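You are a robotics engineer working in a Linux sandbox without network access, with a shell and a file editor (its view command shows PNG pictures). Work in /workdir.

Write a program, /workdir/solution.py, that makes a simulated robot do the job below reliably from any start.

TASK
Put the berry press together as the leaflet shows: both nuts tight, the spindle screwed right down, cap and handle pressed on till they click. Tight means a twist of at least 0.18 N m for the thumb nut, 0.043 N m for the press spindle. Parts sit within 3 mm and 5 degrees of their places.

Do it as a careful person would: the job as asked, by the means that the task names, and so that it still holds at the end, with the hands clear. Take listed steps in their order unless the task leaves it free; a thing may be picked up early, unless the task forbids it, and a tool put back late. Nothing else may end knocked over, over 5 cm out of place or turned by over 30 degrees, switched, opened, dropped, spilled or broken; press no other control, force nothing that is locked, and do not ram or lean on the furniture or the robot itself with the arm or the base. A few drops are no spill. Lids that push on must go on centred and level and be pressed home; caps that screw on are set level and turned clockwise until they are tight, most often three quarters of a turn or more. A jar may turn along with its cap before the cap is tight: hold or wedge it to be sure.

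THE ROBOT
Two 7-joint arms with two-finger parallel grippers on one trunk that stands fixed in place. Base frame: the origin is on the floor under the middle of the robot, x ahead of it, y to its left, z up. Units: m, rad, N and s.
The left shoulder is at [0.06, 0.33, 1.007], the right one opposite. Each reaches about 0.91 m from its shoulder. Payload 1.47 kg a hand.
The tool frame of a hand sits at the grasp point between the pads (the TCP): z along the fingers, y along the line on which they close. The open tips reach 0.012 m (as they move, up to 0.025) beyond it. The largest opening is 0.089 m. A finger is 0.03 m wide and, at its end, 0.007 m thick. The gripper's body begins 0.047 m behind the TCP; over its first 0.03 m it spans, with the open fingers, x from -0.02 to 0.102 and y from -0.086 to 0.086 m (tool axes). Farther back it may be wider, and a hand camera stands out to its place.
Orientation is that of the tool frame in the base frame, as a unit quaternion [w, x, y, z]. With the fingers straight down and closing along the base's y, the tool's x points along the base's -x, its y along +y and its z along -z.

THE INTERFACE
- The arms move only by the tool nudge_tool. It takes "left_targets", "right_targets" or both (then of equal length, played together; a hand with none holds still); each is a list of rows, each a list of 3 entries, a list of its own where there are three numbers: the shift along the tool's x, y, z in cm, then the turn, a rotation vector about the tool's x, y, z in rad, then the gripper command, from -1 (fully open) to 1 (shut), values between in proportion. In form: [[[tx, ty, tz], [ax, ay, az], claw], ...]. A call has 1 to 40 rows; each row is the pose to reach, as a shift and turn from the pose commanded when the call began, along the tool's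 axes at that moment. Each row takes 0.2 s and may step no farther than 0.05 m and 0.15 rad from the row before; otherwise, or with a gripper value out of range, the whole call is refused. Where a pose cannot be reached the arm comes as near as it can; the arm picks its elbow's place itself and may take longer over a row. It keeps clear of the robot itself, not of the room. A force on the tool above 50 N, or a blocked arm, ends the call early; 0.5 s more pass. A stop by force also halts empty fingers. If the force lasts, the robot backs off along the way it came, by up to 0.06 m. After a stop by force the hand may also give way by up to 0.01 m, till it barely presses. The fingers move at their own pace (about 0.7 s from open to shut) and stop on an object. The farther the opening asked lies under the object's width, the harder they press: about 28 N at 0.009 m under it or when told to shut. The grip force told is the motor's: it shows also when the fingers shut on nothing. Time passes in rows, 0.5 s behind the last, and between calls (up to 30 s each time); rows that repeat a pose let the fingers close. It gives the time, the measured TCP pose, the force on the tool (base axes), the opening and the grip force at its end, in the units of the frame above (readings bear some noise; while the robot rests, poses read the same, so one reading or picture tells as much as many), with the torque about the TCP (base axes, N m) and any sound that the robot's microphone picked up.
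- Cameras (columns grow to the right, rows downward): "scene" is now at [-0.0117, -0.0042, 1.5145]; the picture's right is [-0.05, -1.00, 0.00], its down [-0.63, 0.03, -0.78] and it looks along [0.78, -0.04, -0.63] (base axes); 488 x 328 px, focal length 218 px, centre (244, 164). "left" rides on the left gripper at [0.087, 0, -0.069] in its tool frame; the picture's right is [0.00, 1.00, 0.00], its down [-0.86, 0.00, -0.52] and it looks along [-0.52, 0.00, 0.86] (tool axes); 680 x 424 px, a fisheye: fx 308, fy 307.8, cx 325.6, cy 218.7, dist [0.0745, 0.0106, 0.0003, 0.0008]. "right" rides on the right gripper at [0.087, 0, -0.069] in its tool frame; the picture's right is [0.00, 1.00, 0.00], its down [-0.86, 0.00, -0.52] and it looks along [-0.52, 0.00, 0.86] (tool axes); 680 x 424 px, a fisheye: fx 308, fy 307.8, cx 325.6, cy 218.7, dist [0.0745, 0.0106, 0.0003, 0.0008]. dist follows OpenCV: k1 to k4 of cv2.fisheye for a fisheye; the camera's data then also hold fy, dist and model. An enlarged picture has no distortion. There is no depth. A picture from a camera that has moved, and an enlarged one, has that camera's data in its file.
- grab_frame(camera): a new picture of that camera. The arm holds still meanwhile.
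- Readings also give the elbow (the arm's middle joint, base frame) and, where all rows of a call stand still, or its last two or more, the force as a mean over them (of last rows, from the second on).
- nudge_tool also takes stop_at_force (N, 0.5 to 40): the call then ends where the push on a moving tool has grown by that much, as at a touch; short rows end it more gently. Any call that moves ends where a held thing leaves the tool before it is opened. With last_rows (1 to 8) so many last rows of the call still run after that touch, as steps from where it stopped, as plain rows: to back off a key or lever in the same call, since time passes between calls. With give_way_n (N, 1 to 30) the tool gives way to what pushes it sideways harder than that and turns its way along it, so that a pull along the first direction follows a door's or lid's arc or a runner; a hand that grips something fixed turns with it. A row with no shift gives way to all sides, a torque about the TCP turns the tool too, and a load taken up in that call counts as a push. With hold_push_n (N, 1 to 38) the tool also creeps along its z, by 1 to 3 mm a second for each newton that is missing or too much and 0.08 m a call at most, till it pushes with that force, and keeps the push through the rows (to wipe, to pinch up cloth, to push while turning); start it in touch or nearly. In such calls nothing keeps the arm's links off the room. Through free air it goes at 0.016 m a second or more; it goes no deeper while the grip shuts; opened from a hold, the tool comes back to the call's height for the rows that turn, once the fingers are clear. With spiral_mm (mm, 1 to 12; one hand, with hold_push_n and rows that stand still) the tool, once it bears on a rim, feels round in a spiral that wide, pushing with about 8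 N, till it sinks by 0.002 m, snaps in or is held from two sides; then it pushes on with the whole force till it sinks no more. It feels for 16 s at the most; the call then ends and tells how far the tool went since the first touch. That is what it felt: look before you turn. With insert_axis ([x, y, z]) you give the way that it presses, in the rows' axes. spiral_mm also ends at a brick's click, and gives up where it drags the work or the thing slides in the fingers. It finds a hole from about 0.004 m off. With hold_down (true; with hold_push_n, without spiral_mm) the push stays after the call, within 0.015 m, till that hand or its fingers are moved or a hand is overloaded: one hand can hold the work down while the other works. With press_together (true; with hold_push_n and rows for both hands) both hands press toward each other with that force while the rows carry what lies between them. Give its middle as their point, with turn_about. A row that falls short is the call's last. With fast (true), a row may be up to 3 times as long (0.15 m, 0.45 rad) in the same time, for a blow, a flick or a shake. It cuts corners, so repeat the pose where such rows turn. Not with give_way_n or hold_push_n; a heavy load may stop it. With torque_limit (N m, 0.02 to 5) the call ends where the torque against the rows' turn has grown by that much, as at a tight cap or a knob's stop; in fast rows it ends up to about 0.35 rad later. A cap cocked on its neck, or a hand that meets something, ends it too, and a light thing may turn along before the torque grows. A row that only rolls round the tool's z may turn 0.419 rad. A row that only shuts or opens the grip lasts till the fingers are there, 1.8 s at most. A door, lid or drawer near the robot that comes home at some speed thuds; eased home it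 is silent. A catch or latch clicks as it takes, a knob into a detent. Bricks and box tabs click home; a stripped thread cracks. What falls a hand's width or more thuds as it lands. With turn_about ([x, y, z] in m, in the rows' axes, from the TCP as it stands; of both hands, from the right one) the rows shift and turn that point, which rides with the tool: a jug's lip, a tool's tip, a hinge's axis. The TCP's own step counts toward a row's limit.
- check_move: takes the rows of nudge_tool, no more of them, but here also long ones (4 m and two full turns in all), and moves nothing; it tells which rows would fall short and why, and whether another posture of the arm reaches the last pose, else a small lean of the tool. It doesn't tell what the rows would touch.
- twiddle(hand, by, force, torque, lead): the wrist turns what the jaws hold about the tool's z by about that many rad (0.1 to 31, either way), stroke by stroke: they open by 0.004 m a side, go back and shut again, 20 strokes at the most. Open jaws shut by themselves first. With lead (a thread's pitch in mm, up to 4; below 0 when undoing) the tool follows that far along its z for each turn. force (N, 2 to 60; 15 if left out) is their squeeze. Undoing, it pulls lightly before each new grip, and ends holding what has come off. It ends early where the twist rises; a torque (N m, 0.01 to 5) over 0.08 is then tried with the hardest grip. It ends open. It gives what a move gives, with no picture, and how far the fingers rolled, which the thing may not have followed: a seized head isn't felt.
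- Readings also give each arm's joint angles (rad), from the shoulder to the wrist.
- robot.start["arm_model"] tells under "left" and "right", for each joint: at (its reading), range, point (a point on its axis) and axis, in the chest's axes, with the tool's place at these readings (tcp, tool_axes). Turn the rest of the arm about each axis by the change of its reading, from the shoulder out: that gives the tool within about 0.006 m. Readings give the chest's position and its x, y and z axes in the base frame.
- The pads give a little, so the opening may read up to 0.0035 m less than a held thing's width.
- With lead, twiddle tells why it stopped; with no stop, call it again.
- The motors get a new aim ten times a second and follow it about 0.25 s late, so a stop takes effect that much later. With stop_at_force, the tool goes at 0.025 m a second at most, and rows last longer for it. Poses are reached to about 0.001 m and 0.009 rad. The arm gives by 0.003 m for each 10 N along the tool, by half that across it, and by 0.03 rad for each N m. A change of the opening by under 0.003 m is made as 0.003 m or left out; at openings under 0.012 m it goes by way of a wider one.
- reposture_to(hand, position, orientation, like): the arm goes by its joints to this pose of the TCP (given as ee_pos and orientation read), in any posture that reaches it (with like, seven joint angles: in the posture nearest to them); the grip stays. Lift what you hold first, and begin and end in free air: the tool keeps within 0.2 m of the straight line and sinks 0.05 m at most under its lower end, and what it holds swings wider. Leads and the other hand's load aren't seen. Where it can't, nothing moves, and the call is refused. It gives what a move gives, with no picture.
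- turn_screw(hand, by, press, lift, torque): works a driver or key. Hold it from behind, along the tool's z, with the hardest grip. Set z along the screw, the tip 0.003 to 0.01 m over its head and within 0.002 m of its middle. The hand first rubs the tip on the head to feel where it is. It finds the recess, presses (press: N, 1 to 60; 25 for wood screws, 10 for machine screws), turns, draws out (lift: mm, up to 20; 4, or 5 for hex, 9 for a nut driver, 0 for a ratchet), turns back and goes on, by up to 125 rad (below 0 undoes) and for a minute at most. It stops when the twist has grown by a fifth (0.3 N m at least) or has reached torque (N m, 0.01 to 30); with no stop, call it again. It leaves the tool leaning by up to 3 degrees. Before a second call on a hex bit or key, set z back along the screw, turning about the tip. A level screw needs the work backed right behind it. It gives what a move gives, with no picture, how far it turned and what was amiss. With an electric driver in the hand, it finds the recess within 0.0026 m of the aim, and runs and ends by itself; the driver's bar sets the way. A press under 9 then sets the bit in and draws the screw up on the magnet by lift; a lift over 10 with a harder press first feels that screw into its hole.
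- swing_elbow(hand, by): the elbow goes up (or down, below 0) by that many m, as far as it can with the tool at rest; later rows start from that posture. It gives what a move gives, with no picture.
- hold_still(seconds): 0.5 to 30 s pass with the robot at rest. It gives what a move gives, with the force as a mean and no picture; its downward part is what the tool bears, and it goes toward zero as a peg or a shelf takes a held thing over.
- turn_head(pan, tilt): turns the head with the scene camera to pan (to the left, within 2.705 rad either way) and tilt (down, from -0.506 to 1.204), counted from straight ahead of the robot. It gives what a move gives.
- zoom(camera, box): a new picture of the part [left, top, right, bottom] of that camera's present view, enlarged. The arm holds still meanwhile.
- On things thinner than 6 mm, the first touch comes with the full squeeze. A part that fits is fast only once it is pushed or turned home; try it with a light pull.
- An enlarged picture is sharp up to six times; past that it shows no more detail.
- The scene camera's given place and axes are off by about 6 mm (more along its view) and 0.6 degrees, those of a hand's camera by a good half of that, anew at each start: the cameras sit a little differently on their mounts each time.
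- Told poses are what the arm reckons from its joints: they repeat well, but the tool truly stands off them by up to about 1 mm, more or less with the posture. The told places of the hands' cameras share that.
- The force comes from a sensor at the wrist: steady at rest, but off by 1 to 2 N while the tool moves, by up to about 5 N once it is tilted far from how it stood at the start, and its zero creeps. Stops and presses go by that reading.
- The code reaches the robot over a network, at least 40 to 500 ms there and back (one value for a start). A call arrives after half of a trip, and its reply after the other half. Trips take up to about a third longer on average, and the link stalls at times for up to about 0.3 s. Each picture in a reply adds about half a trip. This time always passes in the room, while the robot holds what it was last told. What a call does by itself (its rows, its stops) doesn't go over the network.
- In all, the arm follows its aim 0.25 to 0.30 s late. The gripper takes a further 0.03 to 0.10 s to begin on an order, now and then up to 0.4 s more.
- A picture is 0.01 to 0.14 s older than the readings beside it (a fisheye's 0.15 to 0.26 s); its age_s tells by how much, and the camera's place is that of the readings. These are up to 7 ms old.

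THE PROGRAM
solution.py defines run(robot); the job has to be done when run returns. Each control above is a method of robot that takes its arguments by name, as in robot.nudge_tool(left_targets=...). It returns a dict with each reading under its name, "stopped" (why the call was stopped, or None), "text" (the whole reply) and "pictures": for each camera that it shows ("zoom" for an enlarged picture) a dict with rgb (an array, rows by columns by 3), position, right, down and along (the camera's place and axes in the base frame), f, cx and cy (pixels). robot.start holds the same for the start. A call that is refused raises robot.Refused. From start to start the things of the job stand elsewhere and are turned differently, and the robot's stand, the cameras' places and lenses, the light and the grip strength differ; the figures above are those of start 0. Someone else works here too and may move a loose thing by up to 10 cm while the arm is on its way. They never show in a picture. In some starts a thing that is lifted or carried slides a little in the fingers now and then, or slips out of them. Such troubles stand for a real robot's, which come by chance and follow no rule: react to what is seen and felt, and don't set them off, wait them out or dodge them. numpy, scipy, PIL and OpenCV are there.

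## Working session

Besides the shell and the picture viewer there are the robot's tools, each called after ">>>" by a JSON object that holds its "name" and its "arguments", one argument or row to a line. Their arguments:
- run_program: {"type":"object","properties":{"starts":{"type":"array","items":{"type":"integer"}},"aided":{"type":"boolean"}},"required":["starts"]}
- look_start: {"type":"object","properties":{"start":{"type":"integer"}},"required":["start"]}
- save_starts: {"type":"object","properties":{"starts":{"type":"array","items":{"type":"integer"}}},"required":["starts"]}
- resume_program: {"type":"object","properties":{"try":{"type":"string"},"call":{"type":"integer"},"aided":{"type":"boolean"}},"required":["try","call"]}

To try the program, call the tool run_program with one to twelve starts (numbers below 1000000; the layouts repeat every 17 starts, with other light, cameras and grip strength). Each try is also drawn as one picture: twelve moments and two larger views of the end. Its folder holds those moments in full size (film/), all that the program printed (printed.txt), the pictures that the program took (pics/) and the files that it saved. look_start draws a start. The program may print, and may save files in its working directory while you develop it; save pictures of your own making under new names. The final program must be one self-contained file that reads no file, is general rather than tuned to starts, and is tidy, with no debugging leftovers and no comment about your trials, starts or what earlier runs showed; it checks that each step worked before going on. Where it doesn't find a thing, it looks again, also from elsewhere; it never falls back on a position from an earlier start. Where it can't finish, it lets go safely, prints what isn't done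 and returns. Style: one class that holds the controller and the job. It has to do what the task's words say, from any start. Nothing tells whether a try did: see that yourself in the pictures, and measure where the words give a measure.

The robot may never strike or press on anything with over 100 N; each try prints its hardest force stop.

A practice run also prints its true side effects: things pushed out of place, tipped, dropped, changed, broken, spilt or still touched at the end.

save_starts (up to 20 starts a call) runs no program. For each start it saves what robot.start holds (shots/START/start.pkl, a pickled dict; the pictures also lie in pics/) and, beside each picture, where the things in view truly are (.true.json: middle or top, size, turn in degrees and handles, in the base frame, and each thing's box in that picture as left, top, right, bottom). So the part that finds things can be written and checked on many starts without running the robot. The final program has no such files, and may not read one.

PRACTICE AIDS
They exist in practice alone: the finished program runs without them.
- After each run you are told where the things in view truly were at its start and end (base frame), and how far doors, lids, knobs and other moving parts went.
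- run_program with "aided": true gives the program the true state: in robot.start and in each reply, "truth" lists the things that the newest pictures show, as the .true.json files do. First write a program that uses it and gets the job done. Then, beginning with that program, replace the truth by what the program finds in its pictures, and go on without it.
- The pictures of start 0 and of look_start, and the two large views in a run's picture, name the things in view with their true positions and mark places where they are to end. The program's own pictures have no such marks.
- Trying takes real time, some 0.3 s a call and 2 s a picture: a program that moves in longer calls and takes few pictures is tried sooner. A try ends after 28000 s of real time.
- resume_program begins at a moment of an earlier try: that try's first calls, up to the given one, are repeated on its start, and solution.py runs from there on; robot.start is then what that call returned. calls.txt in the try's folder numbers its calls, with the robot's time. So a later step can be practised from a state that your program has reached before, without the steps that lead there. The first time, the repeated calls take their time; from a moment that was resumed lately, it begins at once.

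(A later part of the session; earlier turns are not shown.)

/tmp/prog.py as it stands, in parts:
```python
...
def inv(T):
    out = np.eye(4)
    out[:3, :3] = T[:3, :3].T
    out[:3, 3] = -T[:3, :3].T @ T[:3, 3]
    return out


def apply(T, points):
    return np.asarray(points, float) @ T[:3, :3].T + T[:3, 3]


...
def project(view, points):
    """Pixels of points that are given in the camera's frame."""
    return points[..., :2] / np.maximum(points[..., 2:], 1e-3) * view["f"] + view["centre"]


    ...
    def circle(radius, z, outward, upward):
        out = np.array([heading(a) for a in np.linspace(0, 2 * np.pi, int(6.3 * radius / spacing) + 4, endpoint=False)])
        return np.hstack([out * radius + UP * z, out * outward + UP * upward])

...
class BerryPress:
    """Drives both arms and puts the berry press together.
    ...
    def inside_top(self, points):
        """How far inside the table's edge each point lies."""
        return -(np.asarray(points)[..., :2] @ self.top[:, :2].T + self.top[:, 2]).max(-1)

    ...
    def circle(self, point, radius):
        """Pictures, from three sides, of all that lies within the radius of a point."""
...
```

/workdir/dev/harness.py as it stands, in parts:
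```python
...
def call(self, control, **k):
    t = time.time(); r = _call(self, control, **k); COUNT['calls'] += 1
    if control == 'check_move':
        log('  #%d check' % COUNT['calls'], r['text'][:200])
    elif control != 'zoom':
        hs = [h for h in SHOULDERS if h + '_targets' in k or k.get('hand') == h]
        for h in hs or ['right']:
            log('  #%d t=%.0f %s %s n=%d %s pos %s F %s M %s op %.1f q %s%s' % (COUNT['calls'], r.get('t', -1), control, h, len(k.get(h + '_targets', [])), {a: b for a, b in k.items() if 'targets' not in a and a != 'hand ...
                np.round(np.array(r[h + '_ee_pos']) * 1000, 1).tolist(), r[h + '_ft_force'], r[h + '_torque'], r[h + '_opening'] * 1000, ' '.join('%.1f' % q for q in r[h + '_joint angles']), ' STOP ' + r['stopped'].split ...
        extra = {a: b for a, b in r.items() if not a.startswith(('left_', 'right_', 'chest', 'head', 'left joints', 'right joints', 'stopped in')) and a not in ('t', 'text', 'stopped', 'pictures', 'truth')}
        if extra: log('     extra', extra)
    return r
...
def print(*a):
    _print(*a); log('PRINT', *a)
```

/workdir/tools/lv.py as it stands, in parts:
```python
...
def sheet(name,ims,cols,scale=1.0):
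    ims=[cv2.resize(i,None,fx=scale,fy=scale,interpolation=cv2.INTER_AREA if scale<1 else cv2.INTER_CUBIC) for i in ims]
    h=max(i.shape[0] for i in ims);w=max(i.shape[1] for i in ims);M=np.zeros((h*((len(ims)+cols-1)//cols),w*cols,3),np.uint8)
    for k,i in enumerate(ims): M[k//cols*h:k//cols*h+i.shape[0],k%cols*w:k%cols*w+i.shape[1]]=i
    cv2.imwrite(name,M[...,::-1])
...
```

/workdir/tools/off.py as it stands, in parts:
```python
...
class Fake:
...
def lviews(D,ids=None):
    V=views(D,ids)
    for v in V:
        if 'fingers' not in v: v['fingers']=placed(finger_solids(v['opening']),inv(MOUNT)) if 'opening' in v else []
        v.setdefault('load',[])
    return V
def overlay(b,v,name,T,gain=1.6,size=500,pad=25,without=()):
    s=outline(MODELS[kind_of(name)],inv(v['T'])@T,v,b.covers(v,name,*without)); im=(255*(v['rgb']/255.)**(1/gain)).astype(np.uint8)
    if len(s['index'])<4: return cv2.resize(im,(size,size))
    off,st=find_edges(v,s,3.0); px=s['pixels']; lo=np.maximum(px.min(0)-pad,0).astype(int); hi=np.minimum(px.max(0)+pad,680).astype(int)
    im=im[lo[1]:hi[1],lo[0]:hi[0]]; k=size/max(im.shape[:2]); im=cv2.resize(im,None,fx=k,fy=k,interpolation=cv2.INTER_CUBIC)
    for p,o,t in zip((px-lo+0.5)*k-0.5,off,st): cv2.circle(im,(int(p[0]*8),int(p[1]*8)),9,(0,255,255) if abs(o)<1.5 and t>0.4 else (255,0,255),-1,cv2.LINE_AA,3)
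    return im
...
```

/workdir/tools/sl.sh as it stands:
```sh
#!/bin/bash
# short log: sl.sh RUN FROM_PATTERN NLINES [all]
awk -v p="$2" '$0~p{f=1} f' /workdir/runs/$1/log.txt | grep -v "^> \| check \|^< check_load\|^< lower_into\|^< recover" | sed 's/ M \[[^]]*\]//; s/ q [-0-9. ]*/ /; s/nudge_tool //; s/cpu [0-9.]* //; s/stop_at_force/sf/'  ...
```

>>> {"name": "run_program", "arguments": {
  "starts": [64,65,66,67]
}}

```text
start 64: the program ran to its end; ended at 1002 s after 424 calls; force stops 0; side effects: none; picture: runs/024_start64/film.png
truly, at the start (base frame, m): press pan middle [0.684, 0.038, 0.851], turned -83.0 degrees; spout sieve middle [0.558, -0.437, 0.76], turned -35.0 degrees; oak stave middle [0.689, 0.4, 0.793], turned -98.0 degrees; oak stave middle [0.681, 0.349, 0.793], turned -98.0 degrees; oak stave middle [0.674, 0.297, 0.793], turned -98.0 degrees; oak stave middle [0.666, 0.246, 0.793], turned -98.0 degrees; oak stave middle [0.748, 0.391, 0.793], turned -98.0 degrees; oak stave middle [0.741, 0.34, 0.793], turned -98.0 degrees; oak stave middle [0.733, 0.288, 0.793], turned -98.0 degrees; oak stave middle [0.726, 0.237, 0.793], turned -98.0 degrees; basket hoop middle [0.482, 0.239, 0.754], turned -91.0 degrees; press ram middle [0.54, 0.413, 0.791], turned -1.0 degrees; press yoke middle [0.744, -0.323, 0.753], turned -97.0 degrees; thrust cap middle [0.436, -0.275, 0.746], turned -82.0 degrees; thumb nut middle [0.544, -0.326, 0.748], turned -152.0 degrees; thumb nut middle [0.614, -0.334, 0.748], turned 101.0 degrees
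truly, at the end (base frame, m): press pan middle [0.684, 0.038, 0.851], turned -83.0 degrees; spout sieve middle [0.558, -0.437, 0.76], turned -35.0 degrees; oak stave middle [0.689, 0.4, 0.793], turned -98.0 degrees; oak stave middle [0.681, 0.349, 0.793], turned -98.0 degrees; oak stave middle [0.674, 0.297, 0.793], turned -98.0 degrees; oak stave middle [0.666, 0.246, 0.793], turned -98.0 degrees; oak stave middle [0.748, 0.391, 0.793], turned -98.0 degrees; oak stave middle [0.741, 0.34, 0.793], turned -98.0 degrees; oak stave middle [0.733, 0.288, 0.793], turned -98.0 degrees; oak stave middle [0.726, 0.237, 0.793], turned -98.0 degrees; basket hoop middle [0.454, 0.438, 0.764], turned 147.0 degrees; press ram middle [0.544, 0.41, 0.791], turned -1.0 degrees; press yoke middle [0.475, -0.251, 0.753], turned -90.0 degrees; thrust cap middle [0.5, 0.025, 0.746], turned -131.0 degrees; thumb nut middle [0.525, -0.524, 0.748], turned 180.0 degrees; thumb nut middle [0.502, -0.076, 0.748], turned 120.0 degrees
Trouble: stopped in row 11 (right hand): the arm was blocked; the commanded pose is now the measured one
Trouble: stopped in row 7 (right hand): the arm was blocked; the commanded pose is now the measured one
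Trouble: stopped in row 7 (right hand): the arm was blocked; the commanded pose is now the measured one
Trouble: stopped in row 8 (right hand): the arm was blocked; the commanded pose is now the measured one
Trouble: stopped in row 8 (right hand): the arm was blocked; the commanded pose is now the measured one
Trouble: stopped in row 8 (right hand): the arm was blocked; the commanded pose is now the measured one
Trouble: stopped in row 7 (right hand): the arm was blocked; the commanded pose is now the measured one
Trouble: stopped in row 7 (right hand): the arm was blocked; the commanded pose is now the measured one
Trouble: stopped in row 8 (right hand): the arm was blocked; the commanded pose is now the measured one
Trouble: stopped in row 8 (right hand): the arm was blocked (hand on something outside); the commanded pose is now the measured one
Trouble: 'nut 1'
nut 1 tilt 0
cap tilt 180
cap tilt 0
nut 2 tilt 180
nut 2 tilt 0
handle tilt 180
handle tilt 0
yoke tilt 180
yoke tilt 0
hoop tilt 8
t 1002 calls 424 cpu 275

start 65: the program ran to its end; ended at 1324 s after 506 calls; force stops 1, the hardest at 50 N; side effects: none; picture: runs/024_start65/film.png
truly, at the start (base frame, m): press pan middle [0.615, 0.042, 0.851], turned 6.0 degrees; spout sieve middle [0.505, -0.102, 0.76], turned -161.0 degrees; oak stave middle [0.713, 0.371, 0.793], turned -95.0 degrees; oak stave middle [0.708, 0.319, 0.793], turned -95.0 degrees; oak stave middle [0.704, 0.268, 0.793], turned -95.0 degrees; oak stave middle [0.699, 0.216, 0.793], turned -95.0 degrees; oak stave middle [0.772, 0.366, 0.793], turned -95.0 degrees; oak stave middle [0.768, 0.314, 0.793], turned -95.0 degrees; oak stave middle [0.763, 0.262, 0.793], turned -95.0 degrees; oak stave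 middle [0.759, 0.211, 0.793], turned -95.0 degrees; basket hoop middle [0.548, 0.34, 0.754], turned -124.0 degrees; press ram middle [0.762, 0.503, 0.791], turned 178.0 degrees; press yoke middle [0.914, -0.234, 0.753], turned -7.0 degrees; thrust cap middle [0.546, -0.198, 0.746], turned 99.0 degrees; thumb nut middle [0.797, -0.15, 0.748], turned -83.0 degrees; thumb nut middle [0.627, -0.253, 0.748], turned -25.0 degrees
truly, at the end (base frame, m): press pan middle [0.615, 0.042, 0.851], turned 6.0 degrees; spout sieve middle [0.505, -0.102, 0.76], turned -161.0 degrees; oak stave middle [0.713, 0.371, 0.793], turned -95.0 degrees; oak stave middle [0.708, 0.319, 0.793], turned -95.0 degrees; oak stave middle [0.704, 0.268, 0.793], turned -95.0 degrees; oak stave middle [0.699, 0.216, 0.793], turned -95.0 degrees; oak stave middle [0.772, 0.366, 0.793], turned -95.0 degrees; oak stave middle [0.768, 0.314, 0.793], turned -95.0 degrees; oak stave middle [0.763, 0.262, 0.793], turned -95.0 degrees; oak stave middle [0.759, 0.211, 0.793], turned -95.0 degrees; basket hoop middle [0.569, 0.384, 0.754], turned 41.0 degrees; press ram middle [0.762, 0.503, 0.791], turned 178.0 degrees; press yoke middle [0.526, -0.151, 0.753], turned -119.0 degrees; thrust cap middle [0.599, -0.475, 0.746], turned -50.0 degrees; thumb nut middle [0.606, -0.537, 0.752], turned 175.0 degrees; thumb nut middle [0.526, 0.2, 0.748], turned 0.0 degrees
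opped in row 14 (right hand): the arm was blocked; the commanded pose is now the measured one
Trouble: stopped in row 10 (right hand): the arm was blocked; the commanded pose is now the measured one
Trouble: stopped in row 7 (right hand): the arm was blocked; the commanded pose is now the measured one
Trouble: stopped in row 10 (right hand): the arm was blocked; the commanded pose is now the measured one
Trouble: stopped in row 10 (right hand): the arm was blocked (forearm on something outside); the commanded pose is now the measured one
Trouble: stopped in row 10 (right hand): the arm was blocked (forearm on something outside); the commanded pose is now the measured one
Trouble: stopped in row 10 (right hand): the arm was blocked (forearm on something outside); the commanded pose is now the measured one
Trouble: stopped in row 9 (right hand): the arm was blocked (forearm on something outside); the commanded pose is now the measured one
Trouble: stopped in row 9 (right hand): the arm was blocked; the commanded pose is now the measured one
Trouble: stopped in row 9 (right hand): the arm was blocked; the commanded pose is now the measured one
Trouble: 'nut 1'
nut 1 tilt 0
Trouble: stopped in row 13 (right hand): the force on the tool passed its limit at 50 N (the readings are from after the stop); the commanded pose is now the me
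Trouble: stopped in row 10 (right hand): the arm was blocked; the commanded pose is now the measured one
Trouble: stopped in row 7 (right hand): the arm was blocked; the commanded pose is now the measured one
Trouble: stopped in row 10 (right hand): the arm was blocked; the commanded pose is now the measured one
Trouble: stopped in row 10 (right hand): the arm was blocked; the commanded pose is now the measured one
Trouble: stopped in row 10 (right hand): the arm was blocked; the commanded pose is now the measured one
Trouble: the cap slipped out of the fingers
Trouble: stopped in row 10 (right hand): the arm was blocked; the commanded pose is now the measured one
Trouble: stopped in row 10 (right hand): the arm was blocked; the commanded pose is now the measured one
Trouble: stopped in row 10 (right hand): the arm was blocked; the commanded pose is now the measured one
Trouble: 'cap'
cap tilt 0
nut 2 tilt 180
nut 2 tilt 0
handle tilt 0
Trouble: stopped in row 14 (right hand): the arm was blocked (forearm on something outside); the commanded pose is now the measured one
yoke tilt 180
yoke tilt 0
hoop tilt 0
t 1323 calls 506 cpu 258

start 66: the program ran to its end; ended at 2670 s after 805 calls; force stops 0; side effects: none; picture: runs/024_start66/film.png
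truly, at the start (base frame, m): press pan middle [0.578, -0.006, 0.851], turned 91.0 degrees; spout sieve middle [0.382, 0.081, 0.76], turned 161.0 degrees; oak stave middle [0.685, 0.354, 0.793], turned -113.0 degrees; oak stave middle [0.664, 0.307, 0.793], turned -113.0 degrees; oak stave middle [0.643, 0.259, 0.793], turned -113.0 degrees; oak stave middle [0.623, 0.211, 0.793], turned -113.0 degrees; oak stave middle [0.74, 0.33, 0.793], turned -113.0 degrees; oak stave middle [0.719, 0.283, 0.793], turned -113.0 degrees; oak stave middle [0.698, 0.235, 0.793], turned -113.0 degrees; oak stave middle [0.678, 0.187, 0.793], turned -113.0 degrees; basket hoop middle [0.482, 0.206, 0.754], turned -93.0 degrees; press ram middle [0.443, 0.363, 0.791], turned 118.0 degrees; press yoke middle [0.696, -0.359, 0.753], turned 81.0 degrees; thrust cap middle [0.47, -0.202, 0.746], turned -133.0 degrees; thumb nut middle [0.581, -0.324, 0.748], turned -117.0 degrees; thumb nut middle [0.606, -0.392, 0.748], turned 139.0 degrees
truly, at the end (base frame, m): press pan middle [0.578, -0.006, 0.851], turned 91.0 degrees; spout sieve middle [0.382, 0.081, 0.76], turned 161.0 degrees; oak stave middle [0.685, 0.354, 0.793], turned -113.0 degrees; oak stave middle [0.664, 0.307, 0.793], turned -113.0 degrees; oak stave middle [0.643, 0.259, 0.793], turned -113.0 degrees; oak stave middle [0.623, 0.211, 0.793], turned -113.0 degrees; oak stave middle [0.74, 0.33, 0.793], turned -113.0 degrees; oak stave middle [0.719, 0.283, 0.793], turned -113.0 degrees; oak stave middle [0.698, 0.235, 0.793], turned -113.0 degrees; oak stave middle [0.678, 0.187, 0.793], turned -113.0 degrees; basket hoop middle [0.725, 0.5, 0.754], turned 156.0 degrees; press ram middle [0.444, 0.364, 0.791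], turned 119.0 degrees; press yoke middle [0.475, -0.25, 0.753], turned 91.0 degrees; thrust cap middle [0.579, 0.397, 0.746], turned 180.0 degrees; thumb nut middle [0.6, -0.325, 0.748], turned 61.0 degrees; thumb nut middle [0.344, -0.483, 0.754], turned 4.0 degrees
Trouble: stopped in row 2 (right hand): the arm was blocked; the commanded pose is now the measured one
Trouble: stopped in row 2 (right hand): the arm was blocked; the commanded pose is now the measured one
Trouble: stopped in row 2 (right hand): the arm was blocked (hand on something outside); the commanded pose is now the measured one
Trouble: stopped in row 10 (right hand): the arm was blocked; the commanded pose is now the measured one
Trouble: stopped in row 10 (right hand): the arm was blocked; the commanded pose is now the measured one
Trouble: the nut 1 slipped out of the fingers
Trouble: the nut 1 was not found
Trouble: the nut 1 was not found
Trouble: the nut 1 was not found
Trouble: the nut 1 was not found
Trouble: the nut 1 was not found
cap tilt 7
nut 2 tilt 88
Trouble: the nut 2 has been moved
nut 2 tilt 87
Trouble: the nut 2 has been moved
nut 2 tilt 88
Trouble: the fingers did not get to the nut 2
nut 2 tilt 88
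Trouble: the nut 2 has been moved
nut 2 tilt 87
Trouble: the nut 2 has been moved
nut 2 tilt 90
Trouble: the fingers did not get to the nut 2
nut 2 tilt 90
Trouble: the nut 2 has been moved
nut 2 tilt 88
Trouble: the nut 2 has been moved
nut 2 tilt 89
nut 2 tilt 43
nut 2 tilt 0
Trouble: stopped in row 10 (right hand): the arm was blocked; the commanded pose is now the measured one
Trouble: stopped in row 13 (right hand): the arm was blocked; the commanded pose is now the measured one
Trouble: stopped in row 12 (right hand): the arm was blocked; the commanded pose is now the measured one
Trouble: stopped in row 12 (right hand): the arm was blocked; the commanded pose is now the measured one
Trouble: stopped in row 12 (right hand): the arm was blocked (hand on something outside); the commanded pose is now the measured one
Trouble: stopped in row 12 (right hand): the arm was blocked; the commanded pose is now the measured one
Trouble: stopped in row 12 (right hand): the arm was blocked; the commanded pose is now the measured one
Trouble: stopped in row 12 (right hand): the arm was blocked; the commanded pose is now the measured one
Trouble: stopped in row 12 (right hand): the arm was blocked; the commanded pose is now the measured one
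Trouble: stopped in row 12 (right hand): the arm was blocked; the commanded pose is now the measured one
Trouble: 'handle'
handle tilt 0
yoke tilt 178
yoke tilt 0
hoop tilt 11
hoop tilt 0
t 2670 calls 805 cpu 917

start 67: the program ran to its end; ended at 1315 s after 610 calls; force stops 0; side effects: press hoop is still touched; picture: runs/024_start67/film.png
truly, at the start (base frame, m): press pan middle [0.591, -0.028, 0.851], turned -84.0 degrees; spout sieve middle [0.751, -0.154, 0.76], turned -46.0 degrees; oak stave middle [0.628, 0.313, 0.793], turned -96.0 degrees; oak stave middle [0.623, 0.262, 0.793], turned -96.0 degrees; oak stave middle [0.617, 0.21, 0.793], turned -96.0 degrees; oak stave middle [0.611, 0.158, 0.793], turned -96.0 degrees; oak stave middle [0.688, 0.307, 0.793], turned -96.0 degrees; oak stave middle [0.682, 0.255, 0.793], turned -96.0 degrees; oak stave middle [0.677, 0.204, 0.793], turned -96.0 degrees; oak stave middle [0.671, 0.152, 0.793], turned -96.0 degrees; basket hoop middle [0.476, 0.228, 0.754], turned -148.0 degrees; press ram middle [0.457, 0.421, 0.791], turned 153.0 degrees; press yoke middle [0.693, -0.291, 0.753], turned -87.0 degrees; thrust cap middle [0.418, -0.232, 0.746], turned -144.0 degrees; thumb nut middle [0.589, -0.352, 0.748], turned 4.0 degrees; thumb nut middle [0.454, -0.392, 0.748], turned -31.0 degrees
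truly, at the end (base frame, m): press pan middle [0.591, -0.028, 0.851], turned -84.0 degrees; spout sieve middle [0.751, -0.154, 0.76], turned -46.0 degrees; oak stave middle [0.628, 0.313, 0.793], turned -96.0 degrees; oak stave middle [0.623, 0.262, 0.793], turned -96.0 degrees; oak stave middle [0.617, 0.21, 0.793], turned -96.0 degrees; oak stave middle [0.611, 0.158, 0.793], turned -96.0 degrees; oak stave middle [0.688, 0.307, 0.793], turned -96.0 degrees; oak stave middle [0.682, 0.255, 0.793], turned -96.0 degrees; oak stave middle [0.677, 0.204, 0.793], turned -96.0 degrees; oak stave middle [0.671, 0.152, 0.793], turned -96.0 degrees; basket hoop middle [0.5, -0.029, 1.139], turned 173.0 degrees; press ram middle [0.456, 0.421, 0.791], turned 153.0 degrees; press yoke middle [0.425, -0.177, 0.753], turned 90.0 degrees; thrust cap middle [0.424, 0.017, 0.746], turned -148.0 degrees; thumb nut middle [0.574, -0.301, 0.748], turned 113.0 degrees; thumb nut middle [0.448, -0.617, 0.752], turned 177.0 degrees
nut 1 tilt 2
cap tilt 176
cap tilt 0
nut 2 tilt 44
nut 2 tilt 0
Trouble: stopped in row 8 (right hand): the arm was blocked; the commanded pose is now the measured one
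Trouble: stopped in row 16 (right hand): the arm was blocked; the commanded pose is now the measured one
Trouble: stopped in row 15 (right hand): the arm was blocked; the commanded pose is now the measured one
Trouble: stopped in row 15 (right hand): the arm was blocked; the commanded pose is now the measured one
Trouble: stopped in row 15 (right hand): the arm was blocked; the commanded pose is now the measured one
Trouble: stopped in row 14 (right hand): the arm was blocked; the commanded pose is now the measured one
Trouble: stopped in row 15 (right hand): the arm was blocked; the commanded pose is now the measured one
Trouble: stopped in row 15 (right hand): the arm was blocked; the commanded pose is now the measured one
Trouble: stopped in row 14 (right hand): the arm was blocked; the commanded pose is now the measured one
Trouble: stopped in row 15 (right hand): the arm was blocked; the commanded pose is now the measured one
Trouble: 'handle'
handle tilt 0
yoke tilt 180
yoke tilt 0
hoop tilt 180
Trouble: the fingers did not get to the hoop
hoop tilt 180
Trouble: the fingers did not get to the hoop
hoop tilt 180
Trouble: the fingers did not get to the hoop
hoop tilt 180
Trouble: the fingers did not get to the hoop
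hoop tilt 180
Trouble: the fingers did not get to the hoop
hoop tilt 180
Trouble: the fingers did not get to the hoop
hoop tilt 180
Trouble: the fingers did not get to the hoop
hoop tilt 180
Trouble: the hoop slipped out of the fingers
hoop tilt 180
Trouble: the fingers did not get to the hoop
hoop tilt 180
Trouble: the fingers did not get to the hoop
t 1315 calls 610 cpu 296
```

```bash
cd /workdir && grep -n "hand_over" runs/024_start6*/log.txt | grep "<" | cut -c1-200 | head -30; tools/sl.sh 024_start64 "STATE cap" 45 all
```

```text
runs/024_start64/log.txt:630:< hand_over cpu 0.7  held [-0.14 -0.00 25.17 | -127.28 -127.28 -0.00] d [-0.01 -0.00 11.77 | -127.28 -127.28 0.00]
runs/024_start64/log.txt:777:< hand_over cpu 0.7  held [-0.06 -0.00 32.81 | -180.00 -0.00 -0.00] d [-0.53 0.30 12.04 | -173.87 46.59 0.00]
runs/024_start64/log.txt:916:< hand_over cpu 0.4  held [-1.09 -0.00 27.04 | -0.00 -180.00 -0.00] d [56.22 -0.00 17.80 | 180.00 -0.00 -0.00]
runs/024_start64/log.txt:1047:< hand_over cpu 0.4  held [-0.48 -0.00 26.31 | -0.00 -180.00 -0.00] d [42.76 0.00 19.64 | 180.00 -0.00 -0.00]
runs/024_start65/log.txt:1017:< hand_over cpu 0.7  held [-0.37 -0.00 32.73 | -180.00 -0.00 -0.00] d [-0.75 0.43 12.63 | -173.87 46.59 0.00]
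runs/024_start65/log.txt:1256:< hand_over cpu 0.3  held [-0.50 -0.00 26.65 | -0.00 -180.00 -0.00] d [42.13 0.00 20.09 | 180.00 -0.00 -0.00]
runs/024_start66/log.txt:1956:< hand_over cpu 0.5  held [-0.53 -0.00 26.92 | -0.00 -180.00 -0.00] d [42.21 0.00 20.74 | 180.00 -0.00 -0.00]
runs/024_start67/log.txt:168:< hand_over cpu 0.3  held [-0.40 -0.00 25.33 | -127.28 127.28 0.00] d [0.69 0.00 11.92 | -127.28 -127.28 0.00]
runs/024_start67/log.txt:820:< hand_over cpu 0.4  held [0.05 -0.00 26.55 | -180.00 -0.00 -0.00] d [42.86 -0.00 20.60 | -180.00 -0.00 0.00]
runs/024_start67/log.txt:951:< hand_over FAILED RuntimeError('the fingers did not get to the hoop')
runs/024_start67/log.txt:1048:< hand_over FAILED RuntimeError('the fingers did not get to the hoop')
runs/024_start67/log.txt:1145:< hand_over FAILED RuntimeError('the fingers did not get to the hoop')
runs/024_start67/log.txt:1242:< hand_over FAILED RuntimeError('the fingers did not get to the hoop')
runs/024_start67/log.txt:1339:< hand_over FAILED RuntimeError('the fingers did not get to the hoop')
runs/024_start67/log.txt:1436:< hand_over FAILED RuntimeError('the fingers did not get to the hoop')
runs/024_start67/log.txt:1533:< hand_over FAILED RuntimeError('the fingers did not get to the hoop')
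runs/024_start67/log.txt:1598:< hand_over FAILED RuntimeError('the hoop slipped out of the fingers')
runs/024_start67/log.txt:1686:< hand_over FAILED RuntimeError('the fingers did not get to the hoop')
runs/024_start67/log.txt:1783:< hand_over FAILED RuntimeError('the fingers did not get to the hoop')
STATE cap [524.7 -119.3 751.7 yaw 115.8 tilt 180.0]
PRINT cap tilt 180
< take  
  #223 t=430 right n=15  pos [525.1, -120.2, 824.8] F [-0.5, -0.2, 0.2] op 48.4 
     extra {'hardest press of base, trunk or arm so far': '32 N', 'stops so far': 10}
  #224 picture 39 right f=1708
    locate cap 0.65
< locate True cap [524.1 -119.6 751.3 yaw -130.0 tilt 180.0] d [-0.55 -0.23 -0.38 | 0.00 -0.00 0.00]
  #225 t=432 right n=3  pos [523.7, -119.5, 795.0] F [-0.4, -0.2, 0.1] op 48.4 
     extra {'hardest press of base, trunk or arm so far': '32 N', 'stops so far': 10}
  #226 t=434 right n=7 {'sf': 5} pos [524.3, -119.7, 764.6] F [-0.5, -0.2, -0.2] op 48.4 
     extra {'hardest press of base, trunk or arm so far': '32 N', 'stops so far': 10}
  #227 t=435 right n=2  pos [524.4, -119.8, 764.7] F [-0.4, -0.2, 0.0] op 37.8 
     extra {'hardest press of base, trunk or arm so far': '32 N', 'stops so far': 10}
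  #228 t=438 right n=9 {'sf': 18} pos [524.5, -119.5, 805.1] F [-0.3, -0.2, -0.8] op 37.8 
     extra {'hardest press of base, trunk or arm so far': '32 N', 'stops so far': 10}
  #229 t=440 right n=7  pos [513.8, -72.3, 804.5] F [-0.6, -0.2, -1.0] op 37.8 
     extra {'hardest press of base, trunk or arm so far': '32 N', 'stops so far': 10}
  #230 t=442 right n=9  pos [500.3, -13.8, 1140.7] F [-0.7, 0.0, -1.1] op 37.8 
     extra {'hardest press of base, trunk or arm so far': '32 N', 'stops so far': 10}
  #231 picture 40 right f=999
    load 0 [-0.28 0.18 0.10 | -0.00 -0.21 -0.13] 0.37
    load 0.08 [-0.12 0.04 2.27 | 0.00 -0.05 0.05] 0.34
    load 0.08 [0.03 0.07 3.99 | -0.00 0.00 0.02] 0.36
    load 0.08 [0.01 -0.06 10.09 | 0.00 0.00 -0.02] 0.19
    load 0.22 [0.03 0.07 0.19 | -0.01 -24.57 0.05] 0.37
    load 0.22 [0.14 0.04 1.97 | 0.00 -11.13 -0.01] 0.43
    load 0.22 [-0.24 -0.54 1.37 | 0.00 -0.63 0.04] 0.58
    load 0.22 [0.58 -0.70 1.65 | 0.00 0.82 0.04] 0.67
    load 0.22 [-0.23 -0.51 0.83 | 0.00 1.39 -0.01] 0.59
    load 0.22 [-0.39 -0.00 0.18 | -0.01 19.42 -0.04] 0.19
    load 0.22 [0.28 -0.22 5.17 | -0.01 -20.35 0.04] 0.36
    load 0.22 [-0.82 -0.21 3.88 | -0.00 -10.97 0.03] 0.42
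    load 0.22 [0.98 -0.08 4.41 | -0.00 -6.85 0.04] 0.39
    load 0.22 [0.42 0.04 4.32 | -0.00 -3.28 0.03] 0.38
    load 0.22 [0.06 0.02 8.42 | 0.02 14.74 0.16] 0.41
    load 0.22 [-0.02 0.20 8.79 | 0.01 18.95 0.04] 0.35
  #232 t=447 left n=17  pos [499.1, 85.4, 1140.7] F [1.4, 1.1, -1.0] op 48.4 
     extra {'hardest press of base, trunk or arm so far': '32 N', 'stops so far': 10}
  #233 picture 41 left f=1637
  #234 t=449 left n=3  pos [499.8, 51.9, 1140.9] F [1.0, 1.1, -1.2] op 48.4 
     extra {'hardest press of base, trunk or arm so far': '32 N', 'stops so far': 10}
  #235 t=451 left n=6 {'sf': 5} pos [500.3, 21.9, 1140.7] F [1.4, 1.0, -0.9] op 48.4 
     extra {'hardest press of base, trunk or arm so far': '32 N', 'stops so far': 10}
  #236 t=452 left n=2  pos [500.2, 22.1, 1140.8] F [1.3, 1.4, -0.8] op 37.8 
```

```bash
cd /workdir && tools/sl.sh 024_start67 "STATE hoop" 40 all; tools/sl.sh 024_start66 "nut 1 slipped" 24;  tools/sl.sh 024_start66 "STATE nut 2" 50
```

```text
STATE hoop [512.1 308.1 769.2 yaw 115.4 tilt 180.0]
PRINT hoop tilt 180
< take  
  #390 t=899 left n=17  pos [500.6, 243.5, 844.8] F [-0.7, 0.3, 0.4] op 16.3 
     extra {'stops so far': 10}
  #391 picture 77 left f=648
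    locate hoop 0.84
< locate True hoop [512.9 308.4 770.0 yaw -168.6 tilt 180.0] d [0.77 0.29 0.77 | -0.00 0.00 0.00]
  #392 t=900 left n=3  pos [501.5, 244.1, 816.2] F [-0.8, -0.1, 0.1] op 16.6 
     extra {'stops so far': 10}
  #393 t=902 left n=7 {'sf': 5} pos [502.1, 242.8, 785.4] F [-1.3, 0.0, 0.5] op 16.3 
     extra {'stops so far': 10}
  #394 t=904 left n=2  pos [502.2, 242.7, 785.9] F [-1.2, -0.3, 1.6] op 7.0 
     extra {'stops so far': 10}
  #395 t=906 left n=9 {'sf': 18} pos [502.2, 243.5, 825.7] F [-0.7, 0.0, -0.8] op 5.6 
     extra {'stops so far': 10}
  #396 t=909 left n=13  pos [454.1, 11.1, 1190.0] F [0.0, 0.3, -1.1] op 5.6 
     extra {'stops so far': 10}
  #397 picture 78 left f=434
    load 0 [0.03 0.13 0.13 | -0.15 -0.12 0.14] 0.14
    load 0.08 [0.05 0.03 1.81 | 0.02 0.14 0.15] 0.15
    load 0.08 [0.03 -0.04 5.21 | 0.02 0.09 -0.00] 0.12
    load 0.08 [0.11 0.21 10.43 | -0.01 -0.09 0.07] 0.13
    load 0.22 [0.12 -0.04 -0.41 | -0.02 -21.84 0.08] 0.15
    load 0.22 [0.03 0.02 0.48 | -0.01 -11.36 0.01] 0.12
    load 0.22 [0.11 0.00 -1.03 | 0.00 -4.16 0.05] 0.16
    load 0.22 [0.45 -0.13 -0.27 | -0.00 3.41 0.09] 0.16
    load 0.22 [-0.19 -0.11 0.60 | -0.00 12.38 -0.05] 0.13
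    load 0.22 [-0.23 0.12 -0.15 | 0.01 21.83 0.09] 0.19
    load 0.22 [-0.36 0.04 9.06 | -0.03 -21.78 -0.03] 0.16
    load 0.22 [-0.13 0.01 6.84 | -0.01 -10.26 0.04] 0.12
    load 0.22 [0.06 -0.14 7.08 | 0.00 -3.63 -0.02] 0.14
    load 0.22 [-0.40 0.03 5.58 | 0.01 3.47 -0.01] 0.14
    load 0.22 [-0.22 -0.07 6.94 | -0.00 10.78 0.20] 0.15
    load 0.22 [0.27 -0.11 6.75 | 0.00 23.16 0.08] 0.16
  #398 t=914 right n=16  pos [485.4, -108.4, 1196.8] F [-0.4, 0.8, -0.6] op 14.8 
     extra {'stops so far': 10}
  #399 picture 79 right f=752
  #400 t=916 right n=3  pos [488.7, -80.7, 1193.2] F [-0.4, 1.0, -0.4] op 14.8 
     extra {'stops so far': 10}
< put_away FAILED RuntimeError('the nut 1 slipped out of the fingers')
PRINT Trouble: the nut 1 slipped out of the fingers
     extra {'hardest press of base, trunk or arm so far': '36 N', 'stops so far': 5}
  #116 t=253 right n=11 {'sf': 12} pos [569.2, -525.6, 856.6] F [-0.4, 0.5, -0.1] op 4.1 
     extra {'hardest press of base, trunk or arm so far': '36 N', 'stops so far': 5}
     extra {'hardest press of base, trunk or arm so far': '36 N', 'stops so far': 5}
  #118 picture 21 right f=524
     extra {'hardest press of base, trunk or arm so far': '36 N', 'stops so far': 5}
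  #120 picture 22 right f=515
     extra {'hardest press of base, trunk or arm so far': '36 N', 'stops so far': 5}
  #122 picture 23 right f=521
    find part nut 1 0.002 None [892.4 -312.6 777.4 yaw 0.8 tilt 109.5] free 0.002
     extra {'hardest press of base, trunk or arm so far': '36 N', 'stops so far': 5}
  #124 picture 24 right f=524
     extra {'hardest press of base, trunk or arm so far': '36 N', 'stops so far': 5}
  #126 picture 25 right f=520
     extra {'hardest press of base, trunk or arm so far': '36 N', 'stops so far': 5}
  #128 picture 26 right f=520
    find part nut 1 0.004 None [911.0 -299.1 774.7 yaw 81.3 tilt 122.5] free 0.004
     extra {'hardest press of base, trunk or arm so far': '36 N', 'stops so far': 5}
  #130 picture 27 right f=532
     extra {'hardest press of base, trunk or arm so far': '36 N', 'stops so far': 5}
  #132 picture 28 right f=504
     extra {'hardest press of base, trunk or arm so far': '36 N', 'stops so far': 5}
STATE nut 2 [528.9 -212.6 757.1 yaw -136.0 tilt 88.0]
PRINT nut 2 tilt 88
< take  
     extra {'hardest press of base, trunk or arm so far': '36 N', 'stops so far': 5}
  #459 picture 170 right f=1704
    locate nut 2 0.27
     extra {'hardest press of base, trunk or arm so far': '36 N', 'stops so far': 5}
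  #461 picture 171 right f=1664
     extra {'hardest press of base, trunk or arm so far': '36 N', 'stops so far': 5}
  #463 picture 172 right f=1664
     extra {'hardest press of base, trunk or arm so far': '36 N', 'stops so far': 5}
  #465 picture 173 right f=1665
    find part nut 2 0.030 None [528.9 -213.6 756.4 yaw 153.3 tilt 87.0] free 0.030
< look_for  nut 2 [528.9 -213.6 756.4 yaw 153.3 tilt 87.0] d [0.04 -1.03 -0.64 | 7.46 -3.74 -2.76]
< locate False nut 2 [528.9 -213.6 756.4 yaw 153.3 tilt 87.0] d [0.04 -1.03 -0.64 | 7.46 -3.74 -2.76]
< take FAILED RuntimeError('the nut 2 has been moved')
< stage FAILED RuntimeError('the nut 2 has been moved')
PRINT Trouble: the nut 2 has been moved
STATE nut 2 [528.9 -213.6 756.4 yaw 153.3 tilt 87.0]
PRINT nut 2 tilt 87
< take  
     extra {'hardest press of base, trunk or arm so far': '36 N', 'stops so far': 5}
  #468 picture 174 right f=1697
    locate nut 2 0.35
     extra {'hardest press of base, trunk or arm so far': '36 N', 'stops so far': 5}
  #470 picture 175 right f=1667
     extra {'hardest press of base, trunk or arm so far': '36 N', 'stops so far': 5}
  #472 picture 176 right f=1664
     extra {'hardest press of base, trunk or arm so far': '36 N', 'stops so far': 5}
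  #474 picture 177 right f=1665
    find part nut 2 0.043 None [529.2 -212.8 756.9 yaw -132.0 tilt 88.2] free 0.043
< look_for  nut 2 [529.2 -212.8 756.9 yaw -132.0 tilt 88.2] d [0.25 0.82 0.41 | -61.34 38.78 4.80]
< locate False nut 2 [529.2 -212.8 756.9 yaw -132.0 tilt 88.2] d [0.25 0.82 0.41 | -61.34 38.78 4.80]
< take FAILED RuntimeError('the nut 2 has been moved')
< stage FAILED RuntimeError('the nut 2 has been moved')
PRINT Trouble: the nut 2 has been moved
STATE nut 2 [529.2 -212.8 756.9 yaw -132.0 tilt 88.2]
PRINT nut 2 tilt 88
< take  
     extra {'hardest press of base, trunk or arm so far': '36 N', 'stops so far': 5}
  #477 picture 178 right f=1704
    locate nut 2 0.36
< locate True nut 2 [529.0 -211.9 752.9 yaw 143.5 tilt 88.2] d [-0.23 0.90 -3.95 | 16.52 -11.26 -5.06]
     extra {'hardest press of base, trunk or arm so far': '36 N', 'stops so far': 5}
  #479 t=1848 right n=7 {'sf': 5} pos [510.2, -208.5, 771.3] F [-1.3, 1.4, 1.0] op 38.8 STOP row 7 (right hand): asked
     extra {'hardest press of base, trunk or arm so far': '36 N', 'stops so far': 5}
< take FAILED RuntimeError('the fingers did not get to the nut 2')
< stage FAILED RuntimeError('the fingers did not get to the nut 2')
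PRINT Trouble: the fingers did not get to the nut 2
     extra {'hardest press of base, trunk or arm so far': '36 N', 'stops so far': 5}
```

```bash
cd /workdir && sed -i "s/a not in ('t', 'text', 'stopped', 'pictures', 'truth')/a not in ('t', 'text', 'stopped', 'pictures', 'truth', 'stops so far') and not a.startswith('hardest')/" dev/harness.py && sed -i 's/grep -v "^> /grep -v "extra {.hardest\\|extra {.stops so\\|^> /' tools/sl.sh && cat > /tmp/t.py <<'EOF'
from off import *
ims=[]
V=lviews('/workdir/runs/024_start66',[170,171,172,173,21,22,23]); 
for v in V:
    b=BerryPress(Fake(0)); b.__dict__.update(v['state'])
    if v['id']>100: ims.append(overlay(b,v,'nut 2',b.things['nut 2'],size=420,pad=60,gain=2.2))
    else:
        im=v['rgb'].copy(); p=project(v,apply(inv(v['T']),[0.344,-0.483,0.754])); cv2.circle(im,tuple(int(x) for x in p),25,(255,0,0),1); ims.append(cv2.resize(im,(420,420*im.shape[0]//im.shape[1]))); print(p,b.inside_top([0.344,-0.483]))
for v in lviews('/workdir/runs/024_start67',[78,79]): ims.append(cv2.resize(v['rgb'],(420,420*v['rgb'].shape[0]//v['rgb'].shape[1])))
sheet('/workdir/v/a.png',ims,3)
EOF
tools/py /tmp/t.py
```

```text
[614.7754 154.8501] -0.0013793893330480977
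[391.2833 551.9849] -0.0013793893330480977
[ 45.3177 304.6774] -0.0013793893330480977
```

View /workdir/v/a.png

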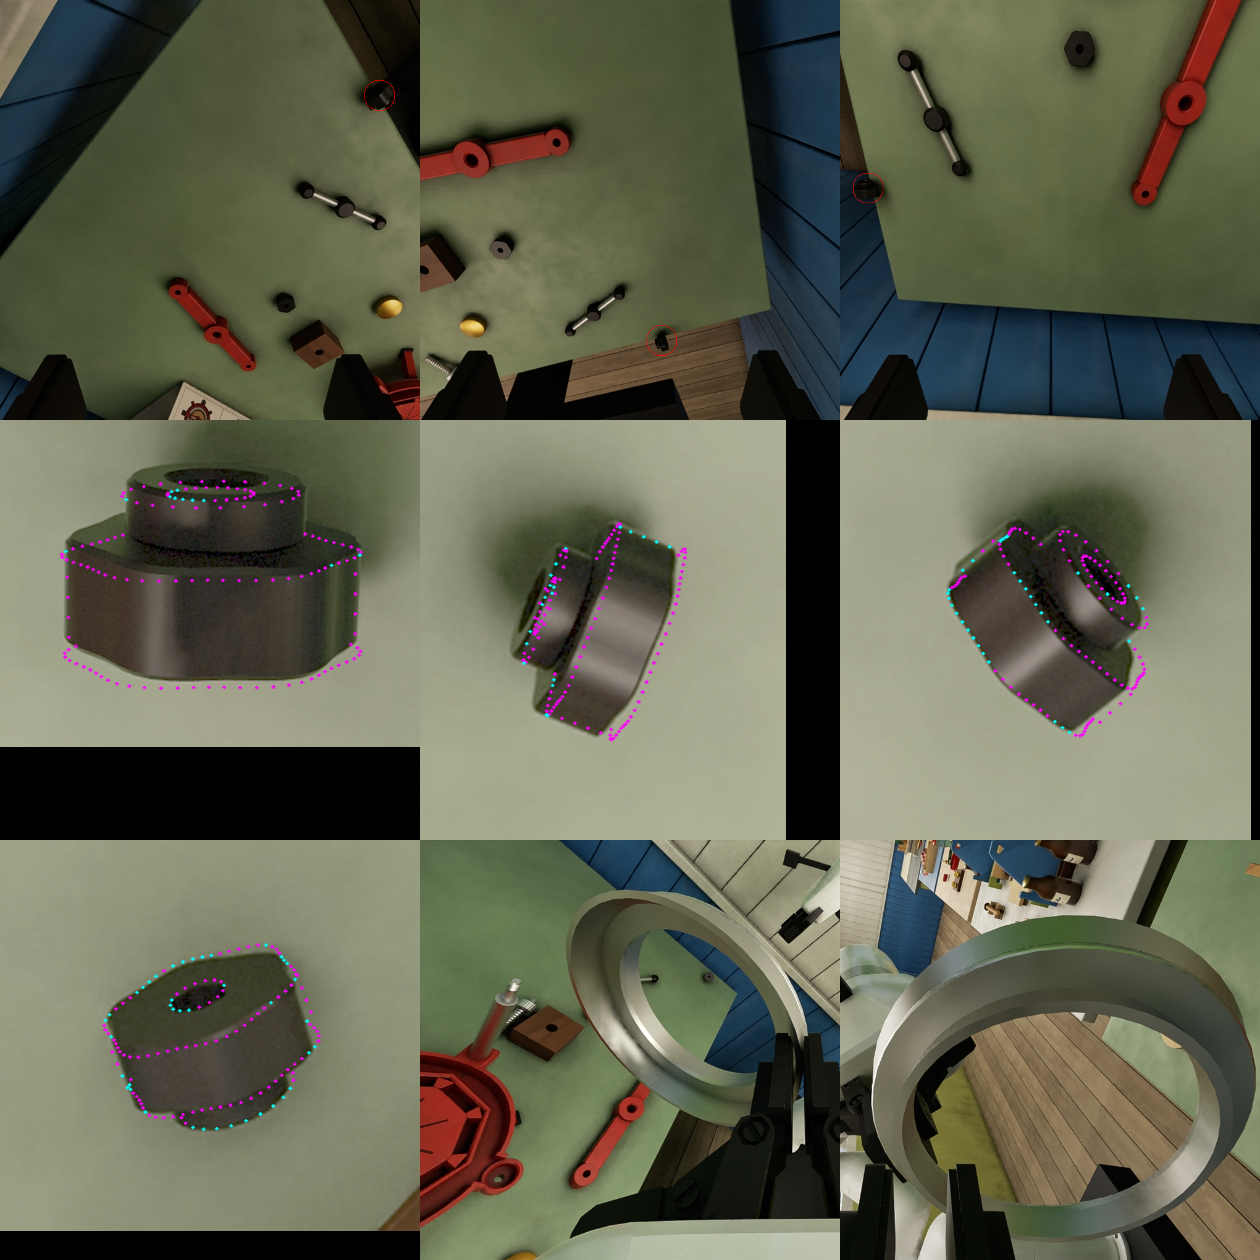

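```bash
cd /workdir && cat tools/dims.py | head -40; grep -n "picture\|STATE nut\|find part nut 2" runs/024_start64/log.txt | awk -F: '$1>640 && $1<790' | cut -c1-130; grep -n "picture\|STATE nut\|find part nut 2" runs/024_start67/log.txt | awk -F: '$1>170 && $1<330' | cut -c1-130
```

```text
import sys; sys.path.insert(0,'tools'); sys.path.insert(0,'dev')
from util import *
from p1_geom import *
def mk(v):
    v['soft']=cv2.GaussianBlur(v['rgb'].astype(np.float32),(0,0),0.8); v['centre']=np.array([v['cx'],v['cy']])-0.5; return v
def draw(v,shape,Tco,half=None,gain=1.5,scale=1.0):
    im=(255*(v['rgb']/255.)**(1/gain)).astype(np.uint8); s=outline(shape,Tco,v); off,st=find_edges(v,s,2.0)
    px=s['pixels']; lo=np.maximum(px.min(0)-20,0).astype(int); hi=np.minimum(px.max(0)+20,680).astype(int)
    im=im[lo[1]:hi[1],lo[0]:hi[0]]; k=scale*500/max(im.shape[:2]); im=cv2.resize(im,None,fx=k,fy=k,interpolation=cv2.INTER_CUBIC)
    for p,o,t in zip((px-lo+0.5)*k-0.5,off,st): cv2.circle(im,(int(p[0]*8),int(p[1]*8)),9,(0,255,255) if abs(o)<1.2 and t>0.4 else (255,0,255),-1,cv2.LINE_AA,3)
    return im
def fitdims(build,dims,free,views,seen_as,spread,reach=0.0015,x0=None,verbose=True,dspread=3.0):
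    """joint fit of pose numbers and the dims named in free"""
    n=len(spread); x=np.r_[np.zeros(n) if x0 is None else x0,np.zeros(len(free))]; sp=np.r_[spread,np.full(len(free),dspread)]
    def shp(x): return build({**dims,**{k:dims[k]+x[n+i] for i,k in enumerate(free)}})
    for share in (1,1,1,.7,.7,.5,.4,.3,.2,.1,.1,.1):
        N=np.diag(sp**-2.); g=-x*sp**-2.; steps=np.diag(np.r_[np.full(n,1e-5),np.full(len(free),1e-2)]); S=[shp(x+s) if i>=n else None for i,s in enumerate(steps)]; s0=shp(x); rep=[]
        for v in views:
            T=seen_as(x[:n],v); seen=outline(s0,T,v)
            if len(seen['index'])<4: continue
            sc=np.median(seen['scale']); w=max(1.5,reach*share*sc); off,st=find_edges(v,seen,w); J=[]
            for i,s in enumerate(steps):
                if i<n: P=apply(seen_as((x+s)[:n],v),seen['points'])
                else: P=apply(T,all_edges(S[i],inv(T)[:3,3])[seen['index'],:3])
                J.append(((project(v,P)-seen['pixels'])*seen['normals']).sum(1)/s[i])
            J=np.array(J).T; W=st/(1+(off/(.5*w))**2)/w**2; N+=J.T@(J*W[:,None]); g+=J.T@(off*W)
            rep.append((v['id'],round(float((st*(abs(off)<1.5)).mean()),2),round(float(np.sqrt((W*off**2).sum()/W.sum())),2)))
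        x=x+np.linalg.solve(N,g)
    sd=np.sqrt(np.diag(np.linalg.inv(N)))
    d={**dims,**{k:round(float(dims[k]+x[n+i]),2) for i,k in enumerate(free)}}
    if verbose: print(rep); print({k:(d[k],round(float(sd[n+i]),2)) for i,k in enumerate(free)})
    return x[:n],d
665:  #251 picture 43 right f=1706
693:  #264 picture 44 right f=520
696:  #266 picture 45 right f=504
699:  #268 picture 46 right f=524
700:    find part nut 2 0.403 None [624.3 -301.2 756.0 yaw -128.7 tilt 180.0] free 0.309
703:  #270 picture 47 right f=1660
706:  #272 picture 48 right f=1649
709:  #274 picture 49 right f=1664
710:    find part nut 2 0.305 None [624.1 -301.3 756.1 yaw -136.6 tilt 180.0] free 0.245
713:STATE nut 2 [624.1 -301.3 756.1 yaw -136.6 tilt 180.0]
727:  #277 picture 50 right f=1701
742:  #283 picture 51 right f=1324
762:  #285 picture 52 left f=1710
782:  #294 picture 53 left f=1259
172:  #108 picture 29 left f=995
195:  #117 picture 30 right f=1708
212:  #129 picture 31 right f=526
214:  #131 picture 32 right f=529
216:  #133 picture 33 right f=529
217:    find part nut 2 0.179 None [476.6 -322.8 748.5 yaw 90.6 tilt 45.8] free 0.179
219:  #135 picture 34 right f=1664
221:  #137 picture 35 right f=1662
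223:  #139 picture 36 right f=1664
224:    find part nut 2 0.158 None [476.7 -322.3 747.8 yaw 91.6 tilt 44.5] free 0.158
227:STATE nut 2 [476.7 -322.3 747.8 yaw 91.6 tilt 44.5]
234:  #142 picture 37 right f=1704
244:  #148 picture 38 right f=1313
259:STATE nut 2 [449.8 -550.0 740.1 yaw 150.0 tilt 0.0]
265:  #157 picture 39 right f=806
285:  #167 picture 40 right f=521
308:  #174 picture 41 right f=797
```

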